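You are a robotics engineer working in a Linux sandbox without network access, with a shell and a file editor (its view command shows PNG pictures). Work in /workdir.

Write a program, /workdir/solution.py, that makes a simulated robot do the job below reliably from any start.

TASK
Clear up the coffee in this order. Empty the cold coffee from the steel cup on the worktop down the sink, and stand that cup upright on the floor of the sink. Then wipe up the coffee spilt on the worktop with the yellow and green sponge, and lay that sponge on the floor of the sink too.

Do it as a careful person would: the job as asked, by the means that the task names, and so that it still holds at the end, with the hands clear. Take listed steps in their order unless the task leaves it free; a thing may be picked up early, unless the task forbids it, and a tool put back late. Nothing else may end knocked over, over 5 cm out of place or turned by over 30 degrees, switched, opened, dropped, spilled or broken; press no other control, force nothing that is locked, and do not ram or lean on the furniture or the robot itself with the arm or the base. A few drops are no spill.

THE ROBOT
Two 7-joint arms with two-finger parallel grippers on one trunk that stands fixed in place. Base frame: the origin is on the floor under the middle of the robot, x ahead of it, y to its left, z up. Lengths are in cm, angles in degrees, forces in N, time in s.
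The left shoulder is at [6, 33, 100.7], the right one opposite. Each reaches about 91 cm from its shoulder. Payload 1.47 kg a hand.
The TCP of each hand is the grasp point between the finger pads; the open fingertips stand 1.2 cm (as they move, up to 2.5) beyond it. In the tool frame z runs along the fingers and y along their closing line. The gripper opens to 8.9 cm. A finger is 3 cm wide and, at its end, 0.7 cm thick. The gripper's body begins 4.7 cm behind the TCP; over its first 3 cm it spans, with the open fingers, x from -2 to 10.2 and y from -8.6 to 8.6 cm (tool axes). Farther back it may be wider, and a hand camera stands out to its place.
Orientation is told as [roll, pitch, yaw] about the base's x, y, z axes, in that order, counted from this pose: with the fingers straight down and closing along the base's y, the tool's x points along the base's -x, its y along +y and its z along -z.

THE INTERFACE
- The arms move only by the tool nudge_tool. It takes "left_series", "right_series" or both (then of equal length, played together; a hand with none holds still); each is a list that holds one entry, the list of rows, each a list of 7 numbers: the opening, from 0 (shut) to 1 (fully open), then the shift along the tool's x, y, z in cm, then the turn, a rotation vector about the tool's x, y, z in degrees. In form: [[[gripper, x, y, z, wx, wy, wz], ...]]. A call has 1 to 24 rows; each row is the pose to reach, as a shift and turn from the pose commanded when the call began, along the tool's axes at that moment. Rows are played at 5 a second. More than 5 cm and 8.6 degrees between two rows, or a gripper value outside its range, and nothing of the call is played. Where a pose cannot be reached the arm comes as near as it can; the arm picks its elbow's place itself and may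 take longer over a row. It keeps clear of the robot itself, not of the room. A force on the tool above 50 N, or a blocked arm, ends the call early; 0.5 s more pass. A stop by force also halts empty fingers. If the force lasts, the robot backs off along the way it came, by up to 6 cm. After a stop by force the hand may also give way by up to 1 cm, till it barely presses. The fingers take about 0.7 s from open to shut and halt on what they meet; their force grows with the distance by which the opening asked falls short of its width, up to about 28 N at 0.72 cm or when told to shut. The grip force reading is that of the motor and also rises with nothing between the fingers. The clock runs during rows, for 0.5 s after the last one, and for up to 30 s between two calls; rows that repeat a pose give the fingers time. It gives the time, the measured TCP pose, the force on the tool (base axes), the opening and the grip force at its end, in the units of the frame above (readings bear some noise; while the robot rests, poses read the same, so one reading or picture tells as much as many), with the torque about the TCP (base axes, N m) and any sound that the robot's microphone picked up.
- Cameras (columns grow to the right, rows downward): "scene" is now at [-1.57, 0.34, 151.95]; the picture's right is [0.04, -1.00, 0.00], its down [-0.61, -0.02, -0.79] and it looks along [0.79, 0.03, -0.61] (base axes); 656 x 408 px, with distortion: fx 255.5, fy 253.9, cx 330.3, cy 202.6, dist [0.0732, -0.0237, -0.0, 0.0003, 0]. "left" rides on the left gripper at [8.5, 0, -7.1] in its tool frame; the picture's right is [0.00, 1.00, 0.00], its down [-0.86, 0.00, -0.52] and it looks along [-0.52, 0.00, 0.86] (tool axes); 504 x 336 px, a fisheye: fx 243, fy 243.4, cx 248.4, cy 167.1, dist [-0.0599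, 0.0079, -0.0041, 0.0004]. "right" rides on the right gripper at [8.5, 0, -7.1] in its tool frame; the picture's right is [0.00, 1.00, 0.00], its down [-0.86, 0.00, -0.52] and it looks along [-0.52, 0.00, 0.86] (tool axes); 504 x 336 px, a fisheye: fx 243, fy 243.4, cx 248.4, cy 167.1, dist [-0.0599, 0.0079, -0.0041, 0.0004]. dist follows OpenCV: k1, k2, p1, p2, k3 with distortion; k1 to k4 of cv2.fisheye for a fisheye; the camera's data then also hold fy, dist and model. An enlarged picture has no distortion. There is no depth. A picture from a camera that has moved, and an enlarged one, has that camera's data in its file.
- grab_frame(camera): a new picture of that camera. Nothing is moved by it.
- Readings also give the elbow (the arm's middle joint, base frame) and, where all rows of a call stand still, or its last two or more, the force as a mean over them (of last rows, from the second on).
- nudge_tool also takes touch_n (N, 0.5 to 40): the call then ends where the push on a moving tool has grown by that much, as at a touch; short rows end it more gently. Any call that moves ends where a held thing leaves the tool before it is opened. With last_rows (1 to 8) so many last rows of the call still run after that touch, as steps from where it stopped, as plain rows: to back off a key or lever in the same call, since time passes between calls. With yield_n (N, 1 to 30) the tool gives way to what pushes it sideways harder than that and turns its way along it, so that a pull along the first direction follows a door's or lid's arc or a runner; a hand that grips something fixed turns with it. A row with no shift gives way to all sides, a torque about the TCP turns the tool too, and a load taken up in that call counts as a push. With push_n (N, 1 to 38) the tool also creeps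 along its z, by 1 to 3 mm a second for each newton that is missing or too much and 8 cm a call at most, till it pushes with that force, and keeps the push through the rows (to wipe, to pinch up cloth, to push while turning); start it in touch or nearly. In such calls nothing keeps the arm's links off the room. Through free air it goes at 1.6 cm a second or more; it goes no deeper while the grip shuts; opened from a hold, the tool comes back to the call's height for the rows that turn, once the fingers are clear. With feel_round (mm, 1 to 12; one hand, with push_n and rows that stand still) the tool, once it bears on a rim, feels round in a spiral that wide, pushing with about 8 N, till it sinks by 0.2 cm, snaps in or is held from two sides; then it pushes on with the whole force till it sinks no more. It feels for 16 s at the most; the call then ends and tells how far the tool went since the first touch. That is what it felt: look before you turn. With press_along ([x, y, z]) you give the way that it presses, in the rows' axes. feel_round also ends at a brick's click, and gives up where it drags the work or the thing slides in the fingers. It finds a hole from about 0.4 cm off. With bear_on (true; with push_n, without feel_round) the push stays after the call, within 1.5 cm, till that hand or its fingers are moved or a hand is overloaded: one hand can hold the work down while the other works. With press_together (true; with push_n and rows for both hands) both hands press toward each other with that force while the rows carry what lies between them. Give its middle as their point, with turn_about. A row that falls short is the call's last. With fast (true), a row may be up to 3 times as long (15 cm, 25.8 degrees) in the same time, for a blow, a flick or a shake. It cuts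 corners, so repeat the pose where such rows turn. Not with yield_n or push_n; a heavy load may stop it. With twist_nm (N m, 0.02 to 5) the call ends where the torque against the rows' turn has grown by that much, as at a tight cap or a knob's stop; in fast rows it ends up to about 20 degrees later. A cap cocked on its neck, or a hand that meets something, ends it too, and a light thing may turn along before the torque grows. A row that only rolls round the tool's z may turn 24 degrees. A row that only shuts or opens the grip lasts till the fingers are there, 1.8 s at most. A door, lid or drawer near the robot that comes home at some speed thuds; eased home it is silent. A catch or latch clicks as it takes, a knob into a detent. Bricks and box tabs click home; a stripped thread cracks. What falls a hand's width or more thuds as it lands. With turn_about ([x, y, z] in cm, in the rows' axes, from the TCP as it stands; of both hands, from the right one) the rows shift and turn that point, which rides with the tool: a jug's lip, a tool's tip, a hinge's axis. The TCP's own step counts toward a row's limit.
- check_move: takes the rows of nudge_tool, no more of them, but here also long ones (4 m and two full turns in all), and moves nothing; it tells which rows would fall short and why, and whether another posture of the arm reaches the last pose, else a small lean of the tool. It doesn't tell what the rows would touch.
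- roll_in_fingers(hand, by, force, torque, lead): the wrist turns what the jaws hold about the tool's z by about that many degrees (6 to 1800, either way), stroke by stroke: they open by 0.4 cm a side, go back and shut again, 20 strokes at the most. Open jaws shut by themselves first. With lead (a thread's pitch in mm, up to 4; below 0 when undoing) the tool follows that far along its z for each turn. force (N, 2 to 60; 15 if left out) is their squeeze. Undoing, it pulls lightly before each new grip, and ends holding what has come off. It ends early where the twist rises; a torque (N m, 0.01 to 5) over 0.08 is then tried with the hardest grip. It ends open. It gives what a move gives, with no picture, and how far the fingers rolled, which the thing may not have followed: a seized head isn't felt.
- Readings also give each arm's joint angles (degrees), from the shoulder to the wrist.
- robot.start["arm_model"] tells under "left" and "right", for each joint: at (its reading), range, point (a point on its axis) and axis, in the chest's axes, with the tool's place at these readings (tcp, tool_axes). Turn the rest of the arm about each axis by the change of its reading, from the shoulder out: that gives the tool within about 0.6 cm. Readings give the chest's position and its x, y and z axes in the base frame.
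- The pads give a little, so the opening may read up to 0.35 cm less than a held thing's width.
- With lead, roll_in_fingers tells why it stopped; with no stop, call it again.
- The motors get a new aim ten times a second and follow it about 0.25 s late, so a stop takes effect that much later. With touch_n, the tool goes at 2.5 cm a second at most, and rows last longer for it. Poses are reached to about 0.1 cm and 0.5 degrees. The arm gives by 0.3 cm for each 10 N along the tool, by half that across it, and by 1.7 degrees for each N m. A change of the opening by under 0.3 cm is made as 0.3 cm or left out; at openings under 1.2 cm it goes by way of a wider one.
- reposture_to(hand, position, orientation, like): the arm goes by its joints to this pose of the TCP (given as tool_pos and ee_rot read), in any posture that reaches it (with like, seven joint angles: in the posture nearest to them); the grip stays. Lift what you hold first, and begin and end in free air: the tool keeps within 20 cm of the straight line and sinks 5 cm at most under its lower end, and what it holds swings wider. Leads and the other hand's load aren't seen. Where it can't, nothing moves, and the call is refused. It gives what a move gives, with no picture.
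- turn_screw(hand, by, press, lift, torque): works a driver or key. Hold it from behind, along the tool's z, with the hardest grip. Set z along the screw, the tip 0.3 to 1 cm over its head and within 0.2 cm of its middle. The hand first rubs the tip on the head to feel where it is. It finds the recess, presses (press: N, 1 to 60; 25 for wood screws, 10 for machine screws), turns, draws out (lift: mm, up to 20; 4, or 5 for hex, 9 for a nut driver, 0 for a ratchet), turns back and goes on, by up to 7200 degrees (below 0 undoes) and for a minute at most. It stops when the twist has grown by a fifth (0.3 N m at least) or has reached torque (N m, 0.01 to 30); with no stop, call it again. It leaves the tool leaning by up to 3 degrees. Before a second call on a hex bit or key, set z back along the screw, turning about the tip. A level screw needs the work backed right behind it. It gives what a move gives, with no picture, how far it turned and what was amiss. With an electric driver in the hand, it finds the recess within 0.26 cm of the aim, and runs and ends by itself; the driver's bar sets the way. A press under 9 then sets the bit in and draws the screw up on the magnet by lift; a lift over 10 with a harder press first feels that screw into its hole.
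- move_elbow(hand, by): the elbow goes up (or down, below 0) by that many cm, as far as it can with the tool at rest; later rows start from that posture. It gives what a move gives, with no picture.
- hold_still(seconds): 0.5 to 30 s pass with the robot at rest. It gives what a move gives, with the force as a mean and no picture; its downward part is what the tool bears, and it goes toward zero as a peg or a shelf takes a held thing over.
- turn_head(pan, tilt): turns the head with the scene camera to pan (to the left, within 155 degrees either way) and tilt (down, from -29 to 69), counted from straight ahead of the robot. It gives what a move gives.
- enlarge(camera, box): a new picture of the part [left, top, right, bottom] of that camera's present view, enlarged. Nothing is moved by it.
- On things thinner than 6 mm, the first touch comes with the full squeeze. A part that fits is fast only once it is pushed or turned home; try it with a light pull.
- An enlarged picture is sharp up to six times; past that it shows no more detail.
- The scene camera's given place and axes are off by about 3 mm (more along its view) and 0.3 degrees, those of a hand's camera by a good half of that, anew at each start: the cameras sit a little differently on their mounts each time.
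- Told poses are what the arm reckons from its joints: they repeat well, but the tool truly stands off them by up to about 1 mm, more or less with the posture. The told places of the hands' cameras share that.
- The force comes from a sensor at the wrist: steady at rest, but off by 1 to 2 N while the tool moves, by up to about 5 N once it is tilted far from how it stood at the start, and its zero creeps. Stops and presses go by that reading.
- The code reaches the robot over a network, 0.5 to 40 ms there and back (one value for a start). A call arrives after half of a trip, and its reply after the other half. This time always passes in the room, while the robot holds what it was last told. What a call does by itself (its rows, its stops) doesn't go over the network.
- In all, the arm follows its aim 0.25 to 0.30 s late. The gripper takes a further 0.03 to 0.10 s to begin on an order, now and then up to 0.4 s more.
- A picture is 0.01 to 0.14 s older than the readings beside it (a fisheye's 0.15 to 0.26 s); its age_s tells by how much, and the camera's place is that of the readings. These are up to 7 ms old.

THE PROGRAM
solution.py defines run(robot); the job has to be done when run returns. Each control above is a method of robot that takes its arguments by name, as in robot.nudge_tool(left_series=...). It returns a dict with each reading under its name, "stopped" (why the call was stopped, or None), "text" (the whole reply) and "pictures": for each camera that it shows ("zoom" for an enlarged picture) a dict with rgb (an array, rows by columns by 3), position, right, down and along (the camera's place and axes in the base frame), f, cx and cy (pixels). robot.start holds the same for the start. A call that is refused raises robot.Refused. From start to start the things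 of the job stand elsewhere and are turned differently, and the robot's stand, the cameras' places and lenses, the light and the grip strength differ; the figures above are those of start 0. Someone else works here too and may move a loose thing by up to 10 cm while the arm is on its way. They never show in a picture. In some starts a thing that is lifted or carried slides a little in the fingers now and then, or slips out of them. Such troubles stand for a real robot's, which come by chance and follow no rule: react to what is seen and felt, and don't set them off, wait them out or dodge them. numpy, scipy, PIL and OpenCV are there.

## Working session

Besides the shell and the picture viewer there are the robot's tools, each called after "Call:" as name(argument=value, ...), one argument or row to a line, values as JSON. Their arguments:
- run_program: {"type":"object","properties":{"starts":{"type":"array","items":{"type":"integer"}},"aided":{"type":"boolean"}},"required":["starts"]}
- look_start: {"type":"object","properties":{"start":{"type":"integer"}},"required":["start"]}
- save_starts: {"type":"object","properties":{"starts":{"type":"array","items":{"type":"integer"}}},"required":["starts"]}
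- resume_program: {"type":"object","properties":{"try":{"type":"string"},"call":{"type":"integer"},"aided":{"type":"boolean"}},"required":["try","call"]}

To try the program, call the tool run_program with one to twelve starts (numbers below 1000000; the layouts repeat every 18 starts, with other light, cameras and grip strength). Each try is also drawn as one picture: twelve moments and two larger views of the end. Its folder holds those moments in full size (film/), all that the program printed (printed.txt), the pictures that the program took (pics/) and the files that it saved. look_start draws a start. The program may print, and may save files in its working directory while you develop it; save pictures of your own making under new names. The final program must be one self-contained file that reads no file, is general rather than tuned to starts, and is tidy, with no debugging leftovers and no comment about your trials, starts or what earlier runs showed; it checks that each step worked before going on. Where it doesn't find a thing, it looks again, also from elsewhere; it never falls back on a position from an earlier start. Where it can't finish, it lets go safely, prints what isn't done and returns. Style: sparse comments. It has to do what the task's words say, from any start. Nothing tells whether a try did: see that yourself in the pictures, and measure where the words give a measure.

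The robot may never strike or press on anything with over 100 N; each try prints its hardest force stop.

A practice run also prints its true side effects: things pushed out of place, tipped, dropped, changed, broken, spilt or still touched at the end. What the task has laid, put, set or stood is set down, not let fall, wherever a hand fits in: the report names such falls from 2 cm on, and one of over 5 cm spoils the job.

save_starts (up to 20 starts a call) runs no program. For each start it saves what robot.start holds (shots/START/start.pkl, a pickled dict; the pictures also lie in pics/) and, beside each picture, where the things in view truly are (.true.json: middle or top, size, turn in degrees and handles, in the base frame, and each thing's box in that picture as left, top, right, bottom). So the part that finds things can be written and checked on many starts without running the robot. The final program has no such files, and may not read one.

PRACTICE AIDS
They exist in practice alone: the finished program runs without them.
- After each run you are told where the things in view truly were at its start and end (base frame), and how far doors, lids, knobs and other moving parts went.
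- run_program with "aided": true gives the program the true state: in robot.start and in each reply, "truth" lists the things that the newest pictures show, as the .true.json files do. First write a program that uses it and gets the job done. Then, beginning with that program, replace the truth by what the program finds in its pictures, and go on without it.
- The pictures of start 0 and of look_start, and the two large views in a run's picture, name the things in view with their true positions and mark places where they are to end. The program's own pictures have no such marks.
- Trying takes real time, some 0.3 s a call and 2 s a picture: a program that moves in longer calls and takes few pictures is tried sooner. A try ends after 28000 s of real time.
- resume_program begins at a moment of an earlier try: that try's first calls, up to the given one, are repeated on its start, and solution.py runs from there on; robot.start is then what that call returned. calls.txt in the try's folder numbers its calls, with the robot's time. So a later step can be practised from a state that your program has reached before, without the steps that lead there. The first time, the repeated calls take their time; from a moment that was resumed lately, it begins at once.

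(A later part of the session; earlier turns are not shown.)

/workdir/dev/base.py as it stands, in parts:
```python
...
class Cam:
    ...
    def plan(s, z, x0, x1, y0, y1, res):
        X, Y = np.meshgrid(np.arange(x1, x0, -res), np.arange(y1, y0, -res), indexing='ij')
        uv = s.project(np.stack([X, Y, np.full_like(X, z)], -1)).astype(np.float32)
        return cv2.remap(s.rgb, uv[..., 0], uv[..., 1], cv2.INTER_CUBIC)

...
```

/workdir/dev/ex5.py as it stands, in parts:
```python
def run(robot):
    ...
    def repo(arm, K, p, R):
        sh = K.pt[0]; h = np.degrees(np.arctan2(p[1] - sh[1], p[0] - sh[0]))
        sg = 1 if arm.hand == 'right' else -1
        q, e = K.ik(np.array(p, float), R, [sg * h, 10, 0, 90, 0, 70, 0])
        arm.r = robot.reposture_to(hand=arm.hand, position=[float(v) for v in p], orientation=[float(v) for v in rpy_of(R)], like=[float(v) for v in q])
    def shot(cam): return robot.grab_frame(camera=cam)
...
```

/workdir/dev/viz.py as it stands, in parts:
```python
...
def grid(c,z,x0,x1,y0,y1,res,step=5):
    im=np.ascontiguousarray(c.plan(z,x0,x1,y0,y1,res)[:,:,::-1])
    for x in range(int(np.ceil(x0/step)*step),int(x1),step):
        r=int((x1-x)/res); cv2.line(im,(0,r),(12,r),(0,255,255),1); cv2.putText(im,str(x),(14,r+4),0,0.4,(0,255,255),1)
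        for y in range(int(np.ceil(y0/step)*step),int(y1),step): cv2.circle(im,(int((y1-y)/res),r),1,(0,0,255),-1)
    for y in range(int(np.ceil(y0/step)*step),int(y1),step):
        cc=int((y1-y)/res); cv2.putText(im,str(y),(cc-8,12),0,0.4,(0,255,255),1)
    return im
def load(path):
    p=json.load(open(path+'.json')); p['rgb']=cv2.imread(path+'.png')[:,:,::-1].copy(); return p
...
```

Call:
run_program(
  starts=[2,3,4,6,8,9,10,12,19,31,33,35],
  aided=true,
)

```text
start 2: the program ran to its end; ended at 15 s after 12 calls; force stops 0; side effects: spare sponge was laid on the spill, not wiped over it; picture: runs/006_start2/film.png
truly, at the start (base frame, cm): steel cup middle [87.1, -11.9, 91.8], turned 139.0 degrees; kitchen sink middle [66.5, 23.5, 78.5], turned -90.0 degrees; kitchen sink top [62.0, 23.5, 70.2], turned -90.0 degrees; sponge middle [64.7, -50.6, 89.6]; green rag middle [51.0, -20.1, 88.1], its own corners [[44.5, -14.1, 88.1], [47.8, -28.4, 88.1], [57.5, -26.1, 88.1], [54.1, -11.9, 88.1]], 100% lying open; tap spout middle [77.3, 11.8, 113.6], turned to 0.0 degrees (shut -35.0, open 70.0)
truly, at the end (base frame, cm): steel cup middle [87.1, -11.9, 91.8], turned 139.0 degrees; kitchen sink middle [66.5, 23.5, 78.5], turned -90.0 degrees; kitchen sink top [62.0, 23.5, 70.2], turned -90.0 degrees; sponge middle [64.7, -50.6, 89.6]; black soup pot lid middle [85.0, -70.0, 101.4], turned -90.0 degrees; black soup pot middle [85.0, -70.0, 94.1], turned -110.0 degrees; wooden pot board middle [85.0, -70.0, 88.7], turned -87.0 degrees; scourer bowl middle [85.1, -28.8, 91.2], turned -90.0 degrees; steel scourer middle [85.1, -28.8, 90.1], turned -90.0 degrees; green rag middle [51.0, -20.1, 88.1], its own corners [[44.5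, -14.1, 88.1], [47.8, -28.4, 88.1], [57.5, -26.1, 88.1], [54.1, -11.9, 88.1]], 100% lying open; top kitchen drawer middle [62.9, -52.6, 65.5], slid to 0.0 (shut 0.0, open 40.0); pink rimmed food box middle [59.0, 64.3, 96.9], turned -90.0 degrees; mint dish cloth middle [60.2, 65.8, 97.9], its own corners [[52.9, 69.2, 101.5], [54.0, 61.0, 93.2], [64.4, 61.7, 101.7], [66.0, 68.8, 101.0]], 71% lying open; steel rice bowl middle [56.5, 75.5, 95.4], turned -90.0 degrees
truly, parts that move: tap spout turns from -35 (shut) to 70 (open) degrees: 0 at the start, 0 to 0 on the way, 0 at the end; tap lever turns from 0 (shut) to 55 (open) degrees: 0 at the start, 0 to 0 on the way, 0 at the end; top kitchen drawer slides from 0 (shut) to 400 (open) mm: 0 at the start, 0 to 0 on the way, 0 at the end
r 11.4 [ 83.4 -12.8  97.5] err 0.1 [14. 41.  1. 77. -0. 16. -0.] F [-0.2, 2.2, 0.6] T [-0.28, 0.04, -0.23] o 8.88 0.1  
r 12.7 [ 78.2 -14.2 102.7] err 0.1 [14. 27.  0. 92. -1. 16.  1.] F [0.1, 2.0, 1.0] T [-0.26, 0.09, -0.21] o 8.88 0.1

start 3: the program ran to its end; ended at 14 s after 12 calls; force stops 0; side effects: spare sponge was laid on the spill, not wiped over it; picture: runs/006_start3/film.png
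truly, at the start (base frame, cm): steel cup middle [71.1, -19.0, 91.8], turned 40.0 degrees; kitchen sink middle [71.5, 28.5, 78.5], turned -90.0 degrees; sponge middle [66.9, -53.3, 89.6]; green rag middle [56.0, -15.1, 88.1], its own corners [[49.5, -9.1, 88.1], [52.8, -23.4, 88.1], [62.5, -21.1, 88.1], [59.1, -6.9, 88.1]], 100% lying open
truly, at the end (base frame, cm): steel cup middle [71.1, -19.0, 91.8], turned 40.0 degrees; kitchen sink middle [71.5, 28.5, 78.5], turned -90.0 degrees; sponge middle [66.9, -53.3, 89.6]; black soup pot lid middle [90.0, -65.0, 101.4], turned -90.0 degrees; black soup pot middle [90.0, -65.0, 94.1], turned -110.0 degrees; wooden pot board middle [90.0, -65.0, 88.7], turned -87.0 degrees; top kitchen drawer middle [67.9, -47.6, 65.5], slid to 0.0 (shut 0.0, open 40.0); green rag middle [56.0, -15.1, 88.1], its own corners [[49.5, -9.1, 88.1], [52.8, -23.4, 88.1], [62.5, -21.1, 88.1], [59.1, -6.9, 88.1]], 100% lying open; scourer bowl middle [90.1, -23.8, 91.2], turned -90.0 degrees; steel scourer middle [90.1, -23.8, 90.1], turned -90.0 degrees; pink rimmed food box middle [64.0, 69.3, 96.9], turned -90.0 degrees
truly, parts that move: tap lever turns from 0 (shut) to 55 (open) degrees: 0 at the start, 0 to 0 on the way, 0 at the end; tap spout turns from -35 (shut) to 70 (open) degrees: 0 at the start, 0 to 0 on the way, 0 at the end; top kitchen drawer slides from 0 (shut) to 400 (open) mm: 0 at the start, 0 to 0 on the way, 0 at the end
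r 11.1 [ 69.3 -19.5  98.8] err 0.2 [11. 20.  2. 95.  0. 46. -0.] F [0.2, 0.6, 0.2] T [-0.08, 0.04, -0.05] o 8.88 0.1  
r 12.3 [ 66.7 -19.9 105.6] err 0.1 [11. 12.  1. 93. -1. 54.  1.] F [0.5, 0.6, -0.1] T [-0.09, 0.09, -0.05] o 8.88 0.0

start 4: the program ran to its end; ended at 13 s after 11 calls; force stops 0; side effects: spare sponge was laid on the spill, not wiped over it; picture: runs/006_start4/film.png
truly, at the start (base frame, cm): steel cup middle [63.8, -8.2, 91.8], turned 136.0 degrees; kitchen sink middle [66.5, 33.5, 78.5], turned -90.0 degrees; kitchen sink top [62.0, 33.5, 70.2], turned -90.0 degrees; sponge middle [67.4, -50.6, 89.6]; green rag middle [51.0, -10.1, 88.1], its own corners [[44.5, -4.1, 88.1], [47.8, -18.4, 88.1], [57.5, -16.1, 88.1], [54.1, -1.9, 88.1]], 100% lying open; tap spout middle [77.3, 21.8, 113.6], turned to 0.0 degrees (shut -35.0, open 70.0)
truly, at the end (base frame, cm): steel cup middle [63.8, -8.2, 91.8], turned 136.0 degrees; kitchen sink middle [66.5, 33.5, 78.5], turned -90.0 degrees; kitchen sink top [62.0, 33.5, 70.2], turned -90.0 degrees; sponge middle [67.4, -50.6, 89.6]; green rag middle [51.0, -10.1, 88.1], its own corners [[44.5, -4.1, 88.1], [47.8, -18.4, 88.1], [57.5, -16.1, 88.1], [54.1, -1.9, 88.1]], 100% lying open; scourer bowl middle [85.1, -18.8, 91.2], turned -90.0 degrees; steel scourer middle [85.1, -18.8, 90.1], turned -90.0 degrees; tap lever middle [86.5, 9.0, 96.0], turned to 0.0 degrees (shut 0.0, open 55.0); tap spout middle [77.3, 21.8, 113.6], turned to 0.0 degrees (shut -35.0, open 70.0)
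truly, parts that move: tap spout turns from -35 (shut) to 70 (open) degrees: 0 at the start, 0 to 0 on the way, 0 at the end; tap lever turns from 0 (shut) to 55 (open) degrees: 0 at the start, 0 to 0 on the way, 0 at the end
l 13.5 [61.6 -6.6 98.4] err 0.1 [34. 22.  1. 98. -1. 30.  0.] F [0.5, 0.1, -0.6] T [-0.04, 0.03, -0.02] o 8.89 0.0

start 6: the program ran to its end; ended at 14 s after 11 calls; force stops 0; side effects: spare sponge was laid on the spill, not wiped over it; picture: runs/006_start6/film.png
truly, at the start (base frame, cm): steel cup middle [64.8, -8.5, 91.8], turned 0.0 degrees; kitchen sink middle [66.5, 28.5, 78.5], turned -90.0 degrees; kitchen sink top [62.0, 28.5, 70.2], turned -90.0 degrees; sponge middle [68.1, -37.1, 89.6]; green rag middle [51.0, -15.1, 88.1], its own corners [[44.5, -9.1, 88.1], [47.8, -23.4, 88.1], [57.5, -21.1, 88.1], [54.1, -6.9, 88.1]], 100% lying open; tap spout middle [77.3, 16.8, 113.6], turned to 0.0 degrees (shut -35.0, open 70.0)
truly, at the end (base frame, cm): steel cup middle [64.8, -8.5, 91.8], turned 0.0 degrees; kitchen sink middle [66.5, 28.5, 78.5], turned -90.0 degrees; kitchen sink top [62.0, 28.5, 70.2], turned -90.0 degrees; sponge middle [68.1, -37.1, 89.6]; green rag middle [51.0, -15.1, 88.1], its own corners [[44.5, -9.1, 88.1], [47.8, -23.4, 88.1], [57.5, -21.1, 88.1], [54.1, -6.9, 88.1]], 100% lying open; tap lever middle [86.5, 4.0, 96.0], turned to 0.0 degrees (shut 0.0, open 55.0); scourer bowl middle [85.1, -23.8, 91.2], turned -90.0 degrees; steel scourer middle [85.1, -23.8, 90.1], turned -90.0 degrees; tap spout middle [77.3, 16.8, 113.6], turned to 0.0 degrees (shut -35.0, open 70.0); red crochet scrubber middle [77.5, 30.0, 85.8]
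truly, parts that move: tap spout turns from -35 (shut) to 70 (open) degrees: 0 at the start, 0 to 0 on the way, 0 at the end; tap lever turns from 0 (shut) to 55 (open) degrees: 0 at the start, 0 to 0 on the way, 0 at the end
l 13.7 [62.6 -6.9 98.2] err 0.1 [34. 24.  1. 95. -1. 31.  1.] F [0.4, 0.4, 0.1] T [-0.06, 0.04, -0.04] o 8.88 0.0

start 8: the program ran to its end; ended at 15 s after 12 calls; force stops 0; side effects: spare sponge was laid on the spill, not wiped over it; picture: runs/006_start8/film.png
truly, at the start (base frame, cm): steel cup middle [68.6, -33.3, 91.8], turned 26.0 degrees; kitchen sink middle [66.5, 23.5, 78.5], turned -90.0 degrees; kitchen sink top [62.0, 23.5, 70.2], turned -90.0 degrees; sponge middle [57.8, -57.3, 89.6]; tap spout middle [77.3, 11.8, 113.6], turned to 0.0 degrees (shut -35.0, open 70.0); green rag middle [51.0, -20.1, 88.1], its own corners [[44.5, -14.1, 88.1], [47.8, -28.4, 88.1], [57.5, -26.1, 88.1], [54.1, -11.9, 88.1]], 100% lying open
truly, at the end (base frame, cm): steel cup middle [68.6, -33.3, 91.8], turned 26.0 degrees; kitchen sink middle [66.5, 23.5, 78.5], turned -90.0 degrees; kitchen sink top [62.0, 23.5, 70.2], turned -90.0 degrees; sponge middle [57.8, -57.3, 89.6]; black soup pot lid middle [85.0, -70.0, 101.4], turned -90.0 degrees; black soup pot middle [85.0, -70.0, 94.1], turned -110.0 degrees; wooden pot board middle [85.0, -70.0, 88.7], turned -87.0 degrees; pink rimmed food box middle [59.0, 64.3, 96.9], turned -90.0 degrees; top kitchen drawer middle [62.9, -52.6, 65.5], slid to 0.0 (shut 0.0, open 40.0); mint dish cloth middle [60.2, 65.8, 97.9], its own corners [[52.9, 69.2, 101.5], [54.0, 61.0, 93.2], [64.4, 61.7, 101.7], [66.0, 68.8, 101.0]], 71% lying open; green rag middle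 [51.0, -20.1, 88.1], its own corners [[44.5, -14.1, 88.1], [47.8, -28.4, 88.1], [57.5, -26.1, 88.1], [54.1, -11.9, 88.1]], 100% lying open; steel rice bowl middle [56.5, 75.5, 95.4], turned -90.0 degrees; scourer bowl middle [85.1, -28.8, 91.2], turned -90.0 degrees; steel scourer middle [85.1, -28.8, 90.1], turned -90.0 degrees
truly, parts that move: tap spout turns from -35 (shut) to 70 (open) degrees: 0 at the start, 0 to 0 on the way, 0 at the end; tap lever turns from 0 (shut) to 55 (open) degrees: 0 at the start, 0 to 0 on the way, 0 at the end; top kitchen drawer slides from 0 (shut) to 400 (open) mm: 0 at the start, 0 to 0 on the way, 0 at the end
r 12.3 [ 66.8 -33.2  98.7] err 0.1 [  0.  12.  -0. 106.   0.  42.  -0.] F [0.0, -0.1, 0.0] T [0.0, 0.03, 0.0] o 8.88 0.1  
r 13.5 [ 64.1 -33.3 105.6] err 0.1 [  0.   5.  -0. 104.  -0.  52.   0.] F [0.1, 0.1, -0.5] T [-0.04, 0.02, -0.01] o 8.88 0.0

start 9: the program ran to its end; ended at 14 s after 11 calls; force stops 0; side effects: spare sponge was laid on the spill, not wiped over it; picture: runs/006_start9/film.png
truly, at the start (base frame, cm): steel cup middle [65.6, -14.7, 91.8], turned 12.0 degrees; kitchen sink middle [66.5, 23.5, 78.5], turned -90.0 degrees; kitchen sink top [62.0, 23.5, 70.2], turned -90.0 degrees; sponge middle [65.5, -52.1, 89.6]; green rag middle [51.0, -20.1, 88.1], its own corners [[44.5, -14.1, 88.1], [47.8, -28.4, 88.1], [57.5, -26.1, 88.1], [54.1, -11.9, 88.1]], 100% lying open; tap spout middle [77.3, 11.8, 113.6], turned to 0.0 degrees (shut -35.0, open 70.0)
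truly, at the end (base frame, cm): steel cup middle [65.6, -14.7, 91.8], turned 12.0 degrees; kitchen sink middle [66.5, 23.5, 78.5], turned -90.0 degrees; kitchen sink top [62.0, 23.5, 70.2], turned -90.0 degrees; sponge middle [65.5, -52.1, 89.6]; green rag middle [51.0, -20.1, 88.1], its own corners [[44.5, -14.1, 88.1], [47.8, -28.4, 88.1], [57.5, -26.1, 88.1], [54.1, -11.9, 88.1]], 100% lying open; tap lever middle [86.5, -1.0, 96.0], turned to 0.0 degrees (shut 0.0, open 55.0); scourer bowl middle [85.1, -28.8, 91.2], turned -90.0 degrees; steel scourer middle [85.1, -28.8, 90.1], turned -90.0 degrees; tap spout middle [77.3, 11.8, 113.6], turned to 0.0 degrees (shut -35.0, open 70.0); red crochet scrubber middle [77.5, 25.0, 85.8]
truly, parts that move: tap spout turns from -35 (shut) to 70 (open) degrees: 0 at the start, 0 to 0 on the way, 0 at the end; tap lever turns from 0 (shut) to 55 (open) degrees: 0 at the start, 0 to 0 on the way, 0 at the end
l 13.6 [ 63.4 -12.9  98.3] err 0.1 [38. 32.  1. 82. -1. 36.  0.] F [-0.5, -0.4, -0.2] T [0.04, -0.07, 0.04] o 8.88 0.0

start 10: the program ran to its end; ended at 14 s after 11 calls; force stops 0; side effects: spare sponge was laid on the spill, not wiped over it; picture: runs/006_start10/film.png
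truly, at the start (base frame, cm): steel cup middle [64.7, -21.6, 91.8], turned 79.0 degrees; kitchen sink middle [61.5, 28.5, 78.5], turned -90.0 degrees; kitchen sink top [57.0, 28.5, 70.2], turned -90.0 degrees; sponge middle [46.4, -44.7, 89.6]; green rag middle [46.0, -15.1, 88.1], its own corners [[39.5, -9.1, 88.1], [42.8, -23.4, 88.1], [52.5, -21.1, 88.1], [49.1, -6.9, 88.1]], 100% lying open; tap spout middle [72.3, 16.8, 113.6], turned to 0.0 degrees (shut -35.0, open 70.0)
truly, at the end (base frame, cm): steel cup middle [64.7, -21.6, 91.8], turned 79.0 degrees; kitchen sink middle [61.5, 28.5, 78.5], turned -90.0 degrees; kitchen sink top [57.0, 28.5, 70.2], turned -90.0 degrees; sponge middle [46.4, -44.7, 89.6]; scourer bowl middle [80.1, -23.8, 91.2], turned -90.0 degrees; steel scourer middle [80.1, -23.8, 90.1], turned -90.0 degrees; green rag middle [46.0, -15.1, 88.1], its own corners [[39.5, -9.1, 88.1], [42.8, -23.4, 88.1], [52.5, -21.1, 88.1], [49.1, -6.9, 88.1]], 100% lying open; tap lever middle [81.5, 4.0, 96.0], turned to 0.0 degrees (shut 0.0, open 55.0); tap spout middle [72.3, 16.8, 113.6], turned to 0.0 degrees (shut -35.0, open 70.0); top kitchen drawer middle [57.9, -47.6, 65.5], slid to 0.0 (shut 0.0, open 40.0)
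truly, parts that move: tap spout turns from -35 (shut) to 70 (open) degrees: 0 at the start, 0 to 0 on the way, 0 at the end; tap lever turns from 0 (shut) to 55 (open) degrees: 0 at the start, 0 to 0 on the way, 0 at the end; dish soap pump slides from 0 (shut) to 12 (open) mm: -0 at the start, -0 to -0 on the way, -0 at the end; top kitchen drawer slides from 0 (shut) to 400 (open) mm: 0 at the start, 0 to 0 on the way, 0 at the end
l 14.4 [ 62.7 -19.8  98.3] err 0.1 [42. 42.  2. 66. -1. 42.  1.] F [-0.6, 0.0, -0.4] T [-0.03, -0.09, 0.03] o 8.88 0.2

start 12: the program ran to its end; ended at 15 s after 12 calls; force stops 0; side effects: spare sponge was laid on the spill, not wiped over it; picture: runs/006_start12/film.png
truly, at the start (base frame, cm): steel cup middle [72.5, -25.9, 91.8], turned 117.0 degrees; kitchen sink middle [71.5, 23.5, 78.5], turned -90.0 degrees; kitchen sink top [67.0, 23.5, 70.2], turned -90.0 degrees; sponge middle [76.7, -48.3, 89.6]; green rag middle [56.0, -20.1, 88.1], its own corners [[49.5, -14.1, 88.1], [52.8, -28.4, 88.1], [62.5, -26.1, 88.1], [59.1, -11.9, 88.1]], 100% lying open
truly, at the end (base frame, cm): steel cup middle [72.5, -25.9, 91.8], turned 117.0 degrees; kitchen sink middle [71.5, 23.5, 78.5], turned -90.0 degrees; kitchen sink top [67.0, 23.5, 70.2], turned -90.0 degrees; sponge middle [76.7, -48.3, 89.6]; black soup pot lid middle [90.0, -70.0, 101.4], turned -90.0 degrees; scourer bowl middle [90.1, -28.8, 91.2], turned -90.0 degrees; steel scourer middle [90.1, -28.8, 90.1], turned -90.0 degrees; black soup pot middle [90.0, -70.0, 94.1], turned -110.0 degrees; wooden pot board middle [90.0, -70.0, 88.7], turned -87.0 degrees; green rag middle [56.0, -20.1, 88.1], its own corners [[49.5,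 -14.1, 88.1], [52.8, -28.4, 88.1], [62.5, -26.1, 88.1], [59.1, -11.9, 88.1]], 100% lying open; top kitchen drawer middle [67.9, -52.6, 65.5], slid to 0.0 (shut 0.0, open 40.0); pink rimmed food box middle [64.0, 64.3, 96.9], turned -90.0 degrees; mint dish cloth middle [65.2, 65.8, 97.9], its own corners [[57.9, 69.2, 101.5], [59.0, 61.0, 93.2], [69.4, 61.7, 101.7], [71.0, 68.8, 101.0]], 71% lying open
truly, parts that move: tap lever turns from 0 (shut) to 55 (open) degrees: 0 at the start, 0 to 0 on the way, 0 at the end; tap spout turns from -35 (shut) to 70 (open) degrees: 0 at the start, 0 to 0 on the way, 0 at the end; top kitchen drawer slides from 0 (shut) to 400 (open) mm: 0 at the start, 0 to 0 on the way, 0 at the end
r 12.6 [ 70.7 -26.   98.7] err 0.1 [ 6. 20.  0. 94. -0. 46. -0.] F [0.0, 0.1, 0.0] T [-0.02, 0.0, 0.01] o 8.88 0.1  
r 13.9 [ 68.1 -26.4 105.7] err 0.0 [ 6. 13.  0. 93. -0. 54.  0.] F [0.2, -0.1, -0.4] T [0.04, 0.0, 0.02] o 8.88 0.0

start 19: the program ran to its end; ended at 15 s after 11 calls; force stops 0; side effects: spare sponge was laid on the spill, not wiped over it; picture: runs/006_start19/film.png
truly, at the start (base frame, cm): steel cup middle [68.8, -14.2, 91.8], turned 113.0 degrees; kitchen sink middle [66.5, 28.5, 78.5], turned -90.0 degrees; kitchen sink top [62.0, 28.5, 70.2], turned -90.0 degrees; sponge middle [59.4, -52.5, 89.6]; green rag middle [51.0, -15.1, 88.1], its own corners [[44.5, -9.1, 88.1], [47.8, -23.4, 88.1], [57.5, -21.1, 88.1], [54.1, -6.9, 88.1]], 100% lying open; tap spout middle [77.3, 16.8, 113.6], turned to 0.0 degrees (shut -35.0, open 70.0)
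truly, at the end (base frame, cm): steel cup middle [68.8, -14.2, 91.8], turned 113.0 degrees; kitchen sink middle [66.5, 28.5, 78.5], turned -90.0 degrees; kitchen sink top [62.0, 28.5, 70.2], turned -90.0 degrees; sponge middle [59.4, -52.5, 89.6]; green rag middle [51.0, -15.1, 88.1], its own corners [[44.5, -9.1, 88.1], [47.8, -23.4, 88.1], [57.5, -21.1, 88.1], [54.1, -6.9, 88.1]], 100% lying open; scourer bowl middle [85.1, -23.8, 91.2], turned -90.0 degrees; steel scourer middle [85.1, -23.8, 90.1], turned -90.0 degrees; tap lever middle [86.5, 4.0, 96.0], turned to 0.0 degrees (shut 0.0, open 55.0); tap spout middle [77.3, 16.8, 113.6], turned to 0.0 degrees (shut -35.0, open 70.0)
truly, parts that move: tap spout turns from -35 (shut) to 70 (open) degrees: 0 at the start, 0 to 0 on the way, 0 at the end; tap lever turns from 0 (shut) to 55 (open) degrees: 0 at the start, 0 to 0 on the way, 0 at the end
l 14.7 [ 66.6 -12.6  98.2] err 0.1 [35. 38.  3. 73. -2. 39.  1.] F [-0.1, 0.1, -0.3] T [0.0, -0.02, 0.0] o 8.89 0.1

start 31: the program ran to its end; ended at 14 s after 11 calls; force stops 0; side effects: spare sponge was laid on the spill, not wiped over it; picture: runs/006_start31/film.png
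truly, at the start (base frame, cm): steel cup middle [68.7, -14.3, 91.8], turned -135.0 degrees; kitchen sink middle [66.5, 28.5, 78.5], turned -90.0 degrees; kitchen sink top [62.0, 28.5, 70.2], turned -90.0 degrees; sponge middle [67.2, -38.1, 89.6]; green rag middle [51.0, -15.1, 88.1], its own corners [[44.5, -9.1, 88.1], [47.8, -23.4, 88.1], [57.5, -21.1, 88.1], [54.1, -6.9, 88.1]], 100% lying open; tap spout middle [77.3, 16.8, 113.6], turned to 0.0 degrees (shut -35.0, open 70.0)
truly, at the end (base frame, cm): steel cup middle [68.7, -14.3, 91.8], turned -135.0 degrees; kitchen sink middle [66.5, 28.5, 78.5], turned -90.0 degrees; kitchen sink top [62.0, 28.5, 70.2], turned -90.0 degrees; sponge middle [67.2, -38.1, 89.6]; green rag middle [51.0, -15.1, 88.1], its own corners [[44.5, -9.1, 88.1], [47.8, -23.4, 88.1], [57.5, -21.1, 88.1], [54.1, -6.9, 88.1]], 100% lying open; scourer bowl middle [85.1, -23.8, 91.2], turned -90.0 degrees; steel scourer middle [85.1, -23.8, 90.1], turned -90.0 degrees; tap lever middle [86.5, 4.0, 96.0], turned to 0.0 degrees (shut 0.0, open 55.0); tap spout middle [77.3, 16.8, 113.6], turned to 0.0 degrees (shut -35.0, open 70.0)
truly, parts that move: tap spout turns from -35 (shut) to 70 (open) degrees: 0 at the start, 0 to 0 on the way, 0 at the end; tap lever turns from 0 (shut) to 55 (open) degrees: 0 at the start, 0 to 0 on the way, 0 at the end
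l 14.0 [ 66.5 -12.6  98.3] err 0.1 [35. 38.  3. 73. -2. 39.  1.] F [-0.3, -0.1, -0.5] T [0.0, -0.08, 0.02] o 8.88 0.0

start 33: the program ran to its end; ended at 14 s after 11 calls; force stops 0; side effects: spare sponge was laid on the spill, not wiped over it; picture: runs/006_start33/film.png
truly, at the start (base frame, cm): steel cup middle [64.4, -15.6, 91.8], turned -146.0 degrees; kitchen sink middle [66.5, 33.5, 78.5], turned -90.0 degrees; sponge middle [53.3, -42.5, 89.6]; pressure cooker lid middle [60.5, -93.5, 109.9], turned -125.0 degrees
truly, at the end (base frame, cm): steel cup middle [64.4, -15.6, 91.8], turned -146.0 degrees; kitchen sink middle [66.5, 33.5, 78.5], turned -90.0 degrees; kitchen sink top [62.0, 33.5, 70.2], turned -90.0 degrees; sponge middle [53.3, -42.5, 89.6]; green rag middle [51.0, -10.1, 88.1], its own corners [[44.5, -4.1, 88.1], [47.8, -18.4, 88.1], [57.5, -16.1, 88.1], [54.1, -1.9, 88.1]], 100% lying open; scourer bowl middle [85.1, -18.8, 91.2], turned -90.0 degrees; steel scourer middle [85.1, -18.8, 90.1], turned -90.0 degrees; tap lever middle [86.5, 9.0, 96.0], turned to 0.0 degrees (shut 0.0, open 55.0); tap spout middle [77.3, 21.8, 113.6], turned to 0.0 degrees (shut -35.0, open 70.0); top kitchen drawer middle [62.9, -42.6, 65.5], slid to 0.0 (shut 0.0, open 40.0)
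truly, parts that move: tap spout turns from -35 (shut) to 70 (open) degrees: 0 at the start, 0 to 0 on the way, 0 at the end; tap lever turns from 0 (shut) to 55 (open) degrees: 0 at the start, 0 to 0 on the way, 0 at the end; top kitchen drawer slides from 0 (shut) to 400 (open) mm: 0 at the start, 0 to 0 on the way, 0 at the end
l 14.4 [ 62.3 -13.8  98.2] err 0.0 [39. 32.  1. 82. -0. 36.  0.] F [0.1, -0.1, 0.0] T [0.04, 0.02, 0.03] o 8.88 0.1

start 35: the program ran to its end; ended at 14 s after 11 calls; force stops 0; side effects: spare sponge was laid on the spill, not wiped over it; picture: runs/006_start35/film.png
truly, at the start (base frame, cm): steel cup middle [61.9, -18.8, 91.8], turned -98.0 degrees; kitchen sink middle [61.5, 33.5, 78.5], turned -90.0 degrees; kitchen sink top [57.0, 33.5, 70.2], turned -90.0 degrees; sponge middle [47.7, -47.1, 89.6]; green rag middle [46.0, -10.1, 88.1], its own corners [[39.5, -4.1, 88.1], [42.8, -18.4, 88.1], [52.5, -16.1, 88.1], [49.1, -1.9, 88.1]], 100% lying open; tap spout middle [72.3, 21.8, 113.6], turned to 0.0 degrees (shut -35.0, open 70.0)
truly, at the end (base frame, cm): steel cup middle [61.9, -18.8, 91.8], turned -98.0 degrees; kitchen sink middle [61.5, 33.5, 78.5], turned -90.0 degrees; kitchen sink top [57.0, 33.5, 70.2], turned -90.0 degrees; sponge middle [47.7, -47.1, 89.6]; green rag middle [46.0, -10.1, 88.1], its own corners [[39.5, -4.1, 88.1], [42.8, -18.4, 88.1], [52.5, -16.1, 88.1], [49.1, -1.9, 88.1]], 100% lying open; scourer bowl middle [80.1, -18.8, 91.2], turned -90.0 degrees; steel scourer middle [80.1, -18.8, 90.1], turned -90.0 degrees; top kitchen drawer middle [57.9, -42.6, 65.5], slid to 0.0 (shut 0.0, open 40.0); tap spout middle [72.3, 21.8, 113.6], turned to 0.0 degrees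 (shut -35.0, open 70.0); pressure cooker lid middle [55.5, -93.5, 109.9], turned -125.0 degrees
truly, parts that move: tap spout turns from -35 (shut) to 70 (open) degrees: 0 at the start, 0 to 0 on the way, 0 at the end; tap lever turns from 0 (shut) to 55 (open) degrees: 0 at the start, 0 to 0 on the way, 0 at the end; top kitchen drawer slides from 0 (shut) to 400 (open) mm: 0 at the start, 0 to 0 on the way, 0 at the end
l 14.4 [ 59.8 -16.9  98.2] err 0.1 [42. 32.  1. 82. -1. 36.  1.] F [0.3, 0.3, -0.8] T [-0.08, -0.01, -0.04] o 8.88 0.0
```

```bash
cd /workdir; ls runs/006_start2/pics runs/006_start4/pics | grep png | tr '\n' ' '; python3 -c "
import sys; sys.path.insert(0,'dev')
from viz import *
import glob
ims=[]
for s in [2,3,4,6,8,9,10,12,19,31,33,35]:
    f=glob.glob(f'runs/006_start{s}/pics/*zoom.png')[0][:-4]
    im=grid(Cam(load(f)),88,36,108,-70,10,0.2,10); cv2.putText(im,str(s),(40,40),0,0.8,(0,0,255),2); ims.append(im)
cv2.imwrite('v/a.png',np.vstack([np.hstack(ims[i:i+4]) for i in (0,4,8)]))
"
```

```text
000_left.png 000_right.png 000_scene.png 005_scene.png 006_zoom.png 008_right.png 010_right.png 014_right.png 000_left.png 000_right.png 000_scene.png 005_scene.png 006_zoom.png 008_left.png 010_left.png 013_left.png 
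```

View /workdir/v/a.png

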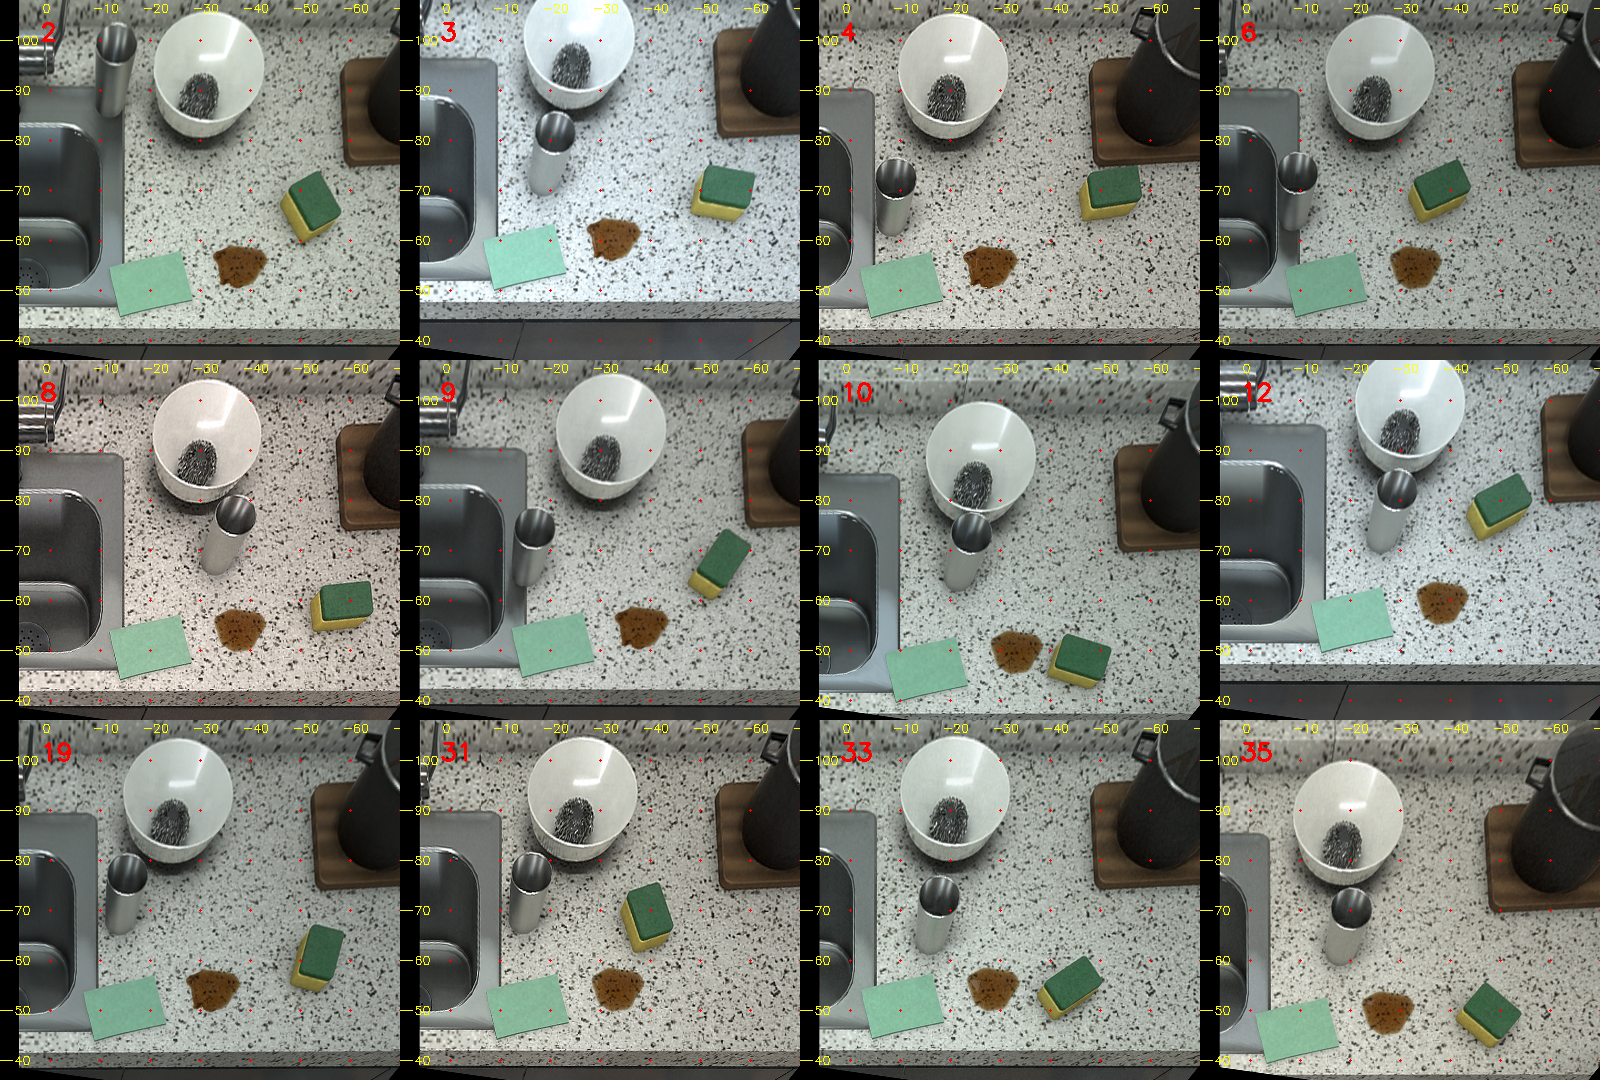

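```bash
cd /workdir/dev && cat > p1_geom.py <<'EOF'
"""Empty the steel cup down the sink and stand it there, wipe up the spill, lay the sponge in the sink.

Lengths are in cm and angles in degrees, in the base frame unless said otherwise.
"""
import cv2
import numpy as np
from scipy import ndimage
from scipy.spatial.transform import Rotation, Slerp

WORKTOP, SINK_FLOOR = 88.0, 70.2
BASIN = (-16.3, 16.3, -33.9, 33.9)   # front, back, right and left edge, from the basin's middle
FLANGE = (-19.6, 24.0, -38.4, 38.4)
CUP_RADIUS, CUP_HEIGHT, CUP_FOOT = 3.65, 7.5, 2.4
SPONGE = (9.0, 6.0, 3.2)
FULL_OPENING = 8.9

X, Y, Z = np.eye(3)
REST = np.diag([-1.0, 1.0, -1.0])


class Failed(Exception):
    pass


def turn(axis, angle):
    return Rotation.from_rotvec(np.radians(angle) * np.asarray(axis, float)).as_matrix()


def aim(heading, lean=0.0):
    """Fingers down, swung by `lean` toward `heading`; the hand's camera is on the heading's side."""
    return turn(Z, heading) @ turn(Y, -lean) @ np.diag([1.0, -1.0, -1.0])


def at(xy, z):
    return np.array([xy[0], xy[1], z], float)


def bearing(vector):
    return np.degrees(np.arctan2(vector[1], vector[0]))


def gap(a, b):
    return np.hypot(a[0] - b[0], a[1] - b[1])


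class View:
    """A picture with its camera's model."""

    def __init__(self, picture, hidden=()):
        self.rgb = np.asarray(picture["rgb"], np.float32)
        self.position = np.array(picture["position"], float)
        self.axes = np.array([picture[k] for k in ("right", "down", "along")], float)
        self.focal = np.array([picture["f"], picture.get("fy", picture["f"])])
        self.middle = np.array([picture["cx"], picture["cy"]])
        self.dist = np.array(picture.get("dist", np.zeros(5)), float)
        self.fisheye = picture.get("model") == "fisheye"
        self.usable = np.ones(self.rgb.shape[:2], np.uint8)
        if self.fisheye:
            rows, cols = np.indices(self.usable.shape)
            self.usable[np.hypot(cols - self.middle[0], rows - self.middle[1]) > 0.98 * self.focal[0]] = 0
        for points in hidden:
            cv2.fillConvexPoly(self.usable, cv2.convexHull(self.project(points).astype(np.int32)), 0)

    def project(self, points):
        x, y, z = np.moveaxis((np.asarray(points, float) - self.position) @ self.axes.T, -1, 0)
        k = self.dist
        if self.fisheye:
            off = np.hypot(x, y) + 1e-9
            angle = np.minimum(np.arctan2(off, z), 1.5)
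            scale = angle * np.polyval([k[3], k[2], k[1], k[0], 1], angle ** 2) / off
        else:
            z = np.maximum(z, 1e-3)
            scale = np.polyval([k[4], k[1], k[0], 1], np.minimum((x * x + y * y) / z ** 2, 3.0)) / z
        return np.stack([x * scale, y * scale], -1) * self.focal + self.middle


class Plan:
    """A view redrawn to scale on a plane through `middle`, spanned by the first two of `axes`."""

    def __init__(self, view, middle, half, cell, axes=np.eye(3)):
        along = [np.arange(-h, h + cell / 2, cell) for h in np.broadcast_to(half, 2)]
        self.cell = cell
        self.points = middle + along[0][:, None, None] * axes[:, 0] + along[1][None, :, None] * axes[:, 1]
        pixels = np.clip(view.project(self.points), -9, 9999).astype(np.float32)
        self.rgb = cv2.remap(view.rgb, pixels, None, cv2.INTER_LINEAR, borderMode=cv2.BORDER_REPLICATE)
        self.seen = cv2.remap(view.usable, pixels, None, cv2.INTER_NEAREST) > 0

    def disc(self, radius):
        size = 2 * max(1, round(radius / self.cell)) + 1
        return cv2.getStructuringElement(cv2.MORPH_ELLIPSE, (size, size))

    def blur(self, image, sigma):
        return cv2.GaussianBlur(image.astype(np.float32), (0, 0), sigma / self.cell)

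    def shade(self):
        return np.log(self.rgb.mean(2) + 10)

    def colour(self):
        """Logs of red to green and of blue to green, zero on the picture's prevailing grey."""
        logs = np.log(self.blur(self.rgb, self.cell) + 6)
        tint = logs[..., [0, 2]] - logs[..., [1]]
        grey = self.seen & (np.abs(tint).max(2) < 0.2) & (self.rgb.max(2) < 250) & (self.rgb.min(2) > 40)
        if grey.sum() > 50:
            tint -= np.median(tint[grey], axis=0)
        return tint[..., 0], tint[..., 1]

    def patches(self, mask, least):
        """The connected parts of a mask that cover at least so many square cm."""
        labels, count = ndimage.label(mask & self.seen)
        sizes = np.bincount(labels.ravel(), minlength=count + 1) * self.cell ** 2
        return [labels == k for k in range(1, count + 1) if sizes[k] >= least]

    def area(self, mask):
        return mask.sum() * self.cell ** 2


def ring_scores(plan, radius, sharpness):
    """How well the edges round each cell follow a circle, light or dark: about 0 to 1."""
    du, dv = np.gradient(plan.blur(plan.shade(), sharpness), plan.cell)
    size = np.hypot(du, dv) + 1e-9
    weight = plan.seen / (size * (size + 0.03 / sharpness))
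    n = int((radius + 3 * sharpness) / plan.cell) + 1
    u, v = np.mgrid[-n:n + 1, -n:n + 1] * plan.cell
    off = np.hypot(u, v) + 1e-9
    ring = np.exp(-0.5 * ((off - radius) / sharpness) ** 2)
    ring /= ring.sum()

    def spread(image, kernel):
        return cv2.filter2D(image.astype(np.float32), -1, kernel.astype(np.float32), borderType=cv2.BORDER_CONSTANT)

    fit = (spread(weight * (du * du - dv * dv), ring * (u * u - v * v) / off ** 2)
           + spread(weight * 2 * du * dv, ring * 2 * u * v / off ** 2))
    return fit / np.maximum(spread(plan.seen, ring), 0.7)


def peaks(plan, scores, count, apart=3.0):
    scores, found = scores.copy(), []
    for _ in range(count):
        best = np.unravel_index(scores.argmax(), scores.shape)
        found.append((float(scores[best]), plan.points[best]))
        scores[np.linalg.norm(plan.points - plan.points[best], axis=2) < apart] = -9
    return found
EOF
cat > data.py <<'EOF'
import sys, json, glob, os, cv2, numpy as np
def load(path):
    p=json.load(open(path+'.json')); p['rgb']=cv2.imread(path+'.png')[:,:,::-1].copy(); return p
def truth(s):
    T={}
    for c in ['scene','left','right']:
        for t in json.load(open(f'/workdir/shots/{s%18}/pics/000_{c}.true.json'))['things']:
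            if 'centre' in t: T[t['name']]=t
    return T
def pics(d, kind=''):
    return [f[:-4] for f in sorted(glob.glob(d+'/pics/*.png')) if kind in os.path.basename(f)]
S6=[2,3,4,6,8,9,10,12,19,31,33,35]
np.set_printoptions(precision=2,suppress=True,linewidth=200)
EOF
cat > t1.py <<'EOF'
from data import *
from p1_geom import *
for s in S6:
    d=f'/workdir/runs/006_start{s}'; T=truth(s); c=np.array(T['steel cup']['centre'])
    v=View(load(pics(d,'zoom')[0]))
    pl=Plan(v,np.array([70,-32,95.5]),(28,40),0.15)
    pk=peaks(pl,ring_scores(pl,3.65,0.2),3)
    out=f'{s} zoom '+' '.join(f'{a:.2f}{(p-c)[:2].round(1)}' for a,p in pk)
    hp=[f for f in pics(d) if ('left' in f or 'right' in f) and '000_' not in f]
    hp=hp[1:] if 'left' in hp[0] else hp[:2]
    for f in hp:
        v=View(load(f)); pl=Plan(v,at(c,95.5),16,0.08)
        best=max((peaks(pl,ring_scores(pl,r,0.1),2)+[r] for r in (3.5,3.55,3.6,3.65,3.7,3.75)),key=lambda k:k[0][0])
        out+=f' | r={best[2]} '+' '.join(f'{a:.2f}{(p-c)[:2].round(2)}' for a,p in best[:2])
    print(out)
EOF
time python3 t1.py
```

```text
2 zoom 0.54[0.5 0. ] 0.53[ -9.3 -14.4] 0.45[-39.1 -21.6] | r=3.6 0.74[0.32 0.16] 0.42[ -3.52 -13.52] | r=3.55 0.80[0.   0.16] 0.30[ -2.88 -12.08]
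3 zoom 0.70[0.7 0.4] 0.55[12.  -2.5] 0.44[-18.3  -9.8] | r=3.5 0.86[0.16 0.08] 0.38[-7.44 14.4 ] | r=3.55 0.84[0.16 0.16] 0.39[-5.28 13.44]
4 zoom 0.55[-0.1 -0.1] 0.46[13.4 -8.9] 0.42[-14.8  11.6] | r=3.5 0.84[ 0.   -0.08] 0.32[ -6.64 -13.76] | r=3.55 0.85[ 0.08 -0.08] 0.29[-1.44  8.16]
6 zoom 0.51[-0.   0.1] 0.51[ 12.4 -13. ] 0.49[-17.  -20.6] | r=3.5 0.78[ 0.08 -0.08] 0.30[ 2.88 14.72] | r=3.5 0.80[ 0.08 -0.16] 0.36[-3.84  5.36]
8 zoom 0.61[-0.8  0.3] 0.49[8.  7.3] 0.48[-21.2  -0.2] | r=3.5 0.87[ 0.16 -0.08] 0.36[-9.12 -3.68] | r=3.55 0.83[ 0.16 -0.08] 0.32[-5.76 15.84]
9 zoom 0.56[ 11.9 -11.9] 0.56[-0.2 -0.3] 0.46[-17.8 -19.1] | r=3.5 0.81[0.24 0.  ] 0.27[-13.92   4.72] | r=3.5 0.82[0.16 0.  ] 0.35[-3.76  6.08]
10 zoom 0.50[ 8. -0.] 0.43[ 0.1 -0. ] 0.36[-21.1  -6.6] | r=3.5 0.83[ 0.24 -0.16] 0.44[11.6  -1.52] | r=3.5 0.84[ 0.08 -0.24] 0.37[11.2  -2.56]
12 zoom 0.53[ 9.5 -0.7] 0.51[-0.2 -0.2] 0.51[-20.3  -7.9] | r=3.55 0.87[-0.16 -0.24] 0.33[-8.72 -9.28] | r=3.55 0.82[-0.08 -0.08] 0.42[-5.76 13.84]
19 zoom 0.62[-0.7  0.4] 0.51[ 7.8 -7. ] 0.44[-21.4 -14.5] | r=3.5 0.81[ 0.08 -0.16] 0.33[10.4  -5.36] | r=3.5 0.82[ 0.   -0.16] 0.35[-1.6   6.56]
31 zoom 0.59[-0.5 -0.3] 0.49[-21.2 -15.1] 0.48[ 8.1 -7.6] | r=3.5 0.83[0.16 0.08] 0.36[10.56 -5.2 ] | r=3.5 0.84[0.08 0.16] 0.35[-1.44  6.96]
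33 zoom 0.64[-0.2 -0.3] 0.50[12.5 -1.8] 0.49[-16.7  -9.3] | r=3.5 0.84[0.   0.08] 0.36[-7.12 -8.56] | r=3.5 0.85[-0.16  0.08] 0.34[12.88 -3.68]
35 zoom 0.72[0.  0.8] 0.50[10.7  2.4] 0.39[-18.6  -6.1] | r=3.55 0.83[-0.08  0.  ] 0.38[13.6   0.24] | r=3.55 0.85[-0.24  0.08] 0.35[12.96  0.56]
real	0m10.782s
user	0m10.439s
sys	0m0.520s
```

```bash
cd /workdir/dev && sed -i 's/CUP_RADIUS, CUP_HEIGHT, CUP_FOOT = 3.65/CUP_RADIUS, CUP_HEIGHT, CUP_FOOT = 3.55/' p1_geom.py && cat > t2.py <<'EOF'
from data import *
from p1_geom import *
def feats(v, pl, p):
    inside=np.linalg.norm(pl.points-p,axis=2)<3.0
    sh=pl.shade(); level=np.median(sh[pl.seen])
    r,b=pl.colour()
    to=p-v.position; side=np.cross(Z,to); side/=np.linalg.norm(side)
    w=Plan(v,at(p,WORKTOP+3.75),(4.5,3.0),0.1,np.array([side,Z,X]).T)
    du,dv=np.gradient(w.blur(w.shade(),0.15),w.cell)
    size=np.hypot(du,dv)+1e-9
    o=(du*du-dv*dv)/(size*(size+0.05))
    lower=slice(0,30)
    return np.median(sh[inside])-level, np.abs(np.median(r[inside]))+np.abs(np.median(b[inside])), o[15:75,lower].mean(), size[22:68,lower].mean()
for s in S6:
    d=f'/workdir/runs/006_start{s}'; T=truth(s); c=np.array(T['steel cup']['centre'])
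    v=View(load(pics(d,'zoom')[0]))
    pl=Plan(v,np.array([70,-32,95.5]),(28,40),0.15)
    pk=peaks(pl,ring_scores(pl,3.6,0.15),4)
    print(s,' | '.join(f'{"*" if gap(p,c)<1.5 else " "}{a:.2f} {np.array(feats(v,pl,p))}' for a,p in pk))
EOF
time python3 t2.py
```

```text
2 *0.60 [-0.42  0.04  0.59  0.18] |  0.47 [-0.63  0.02 -0.47  0.62] |  0.43 [-0.7   1.04 -0.01  0.55] |  0.37 [-0.53  0.05 -0.14  0.09]
3 *0.72 [-0.72  0.02  0.17  0.03] |  0.48 [-0.64  0.01 -0.34  0.95] |  0.42 [-0.75  1.01 -0.02  0.44] |  0.37 [-0.97  0.03  0.05  0.07]
4 *0.59 [-0.72  0.04  0.45  0.16] |  0.39 [-0.62  0.01 -0.44  0.73] |  0.39 [-0.79  0.06 -0.14  0.28] |  0.36 [-0.52  0.62 -0.08  0.4 ]
6 *0.55 [-0.7   0.04  0.43  0.16] |  0.45 [-0.67  1.07 -0.02  0.47] |  0.43 [-0.62  0.02 -0.46  0.65] |  0.31 [-0.5   0.67 -0.1   0.32]
8 *0.66 [-0.68  0.02  0.12  0.04] |  0.45 [-0.67  1.07 -0.04  0.54] |  0.43 [-0.64  0.01 -0.34  0.71] |  0.33 [-1.2   0.07  0.02  0.12]
9 *0.60 [-0.78  0.04  0.47  0.15] |  0.49 [-0.61  0.02 -0.48  0.65] |  0.44 [-0.72  1.14 -0.01  0.55] |  0.38 [-1.19  0.07 -0.05  0.08]
10 *0.50 [-0.71  0.07  0.21  0.02] |  0.41 [-0.62  0.04  0.13  0.56] |  0.33 [-0.7   1.08 -0.06  0.6 ] |  0.32 [-1.33  0.09  0.01  0.04]
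12 *0.57 [-0.66  0.01  0.17  0.02] |  0.48 [-0.72  1.01 -0.01  0.43] |  0.46 [-0.66  0.01  0.08  0.64] |  0.37 [-1.25  0.06  0.03  0.06]
19 *0.67 [-0.72  0.04  0.46  0.15] |  0.43 [-0.63  0.02 -0.51  0.81] |  0.41 [-0.71  1.17  0.01  0.63] |  0.31 [-0.51  0.65 -0.09  0.44]
31 *0.66 [-0.62  0.04  0.43  0.14] |  0.45 [-0.66  1.1  -0.03  0.54] |  0.38 [-0.65  0.01 -0.37  0.74] |  0.32 [-0.49  0.65 -0.13  0.33]
33 *0.68 [-0.72  0.03  0.22  0.05] |  0.44 [-0.66  1.08 -0.01  0.51] |  0.41 [-0.64  0.02 -0.38  0.69] |  0.39 [-0.79  0.05 -0.13  0.26]
35 *0.75 [-0.74  0.05  0.04  0.04] |  0.40 [-0.61  0.02 -0.33  0.7 ] |  0.39 [-0.8   0.07 -0.07  0.13] |  0.35 [-0.54  0.72 -0.27  0.38]
real	0m4.156s
user	0m3.939s
sys	0m0.335s
```

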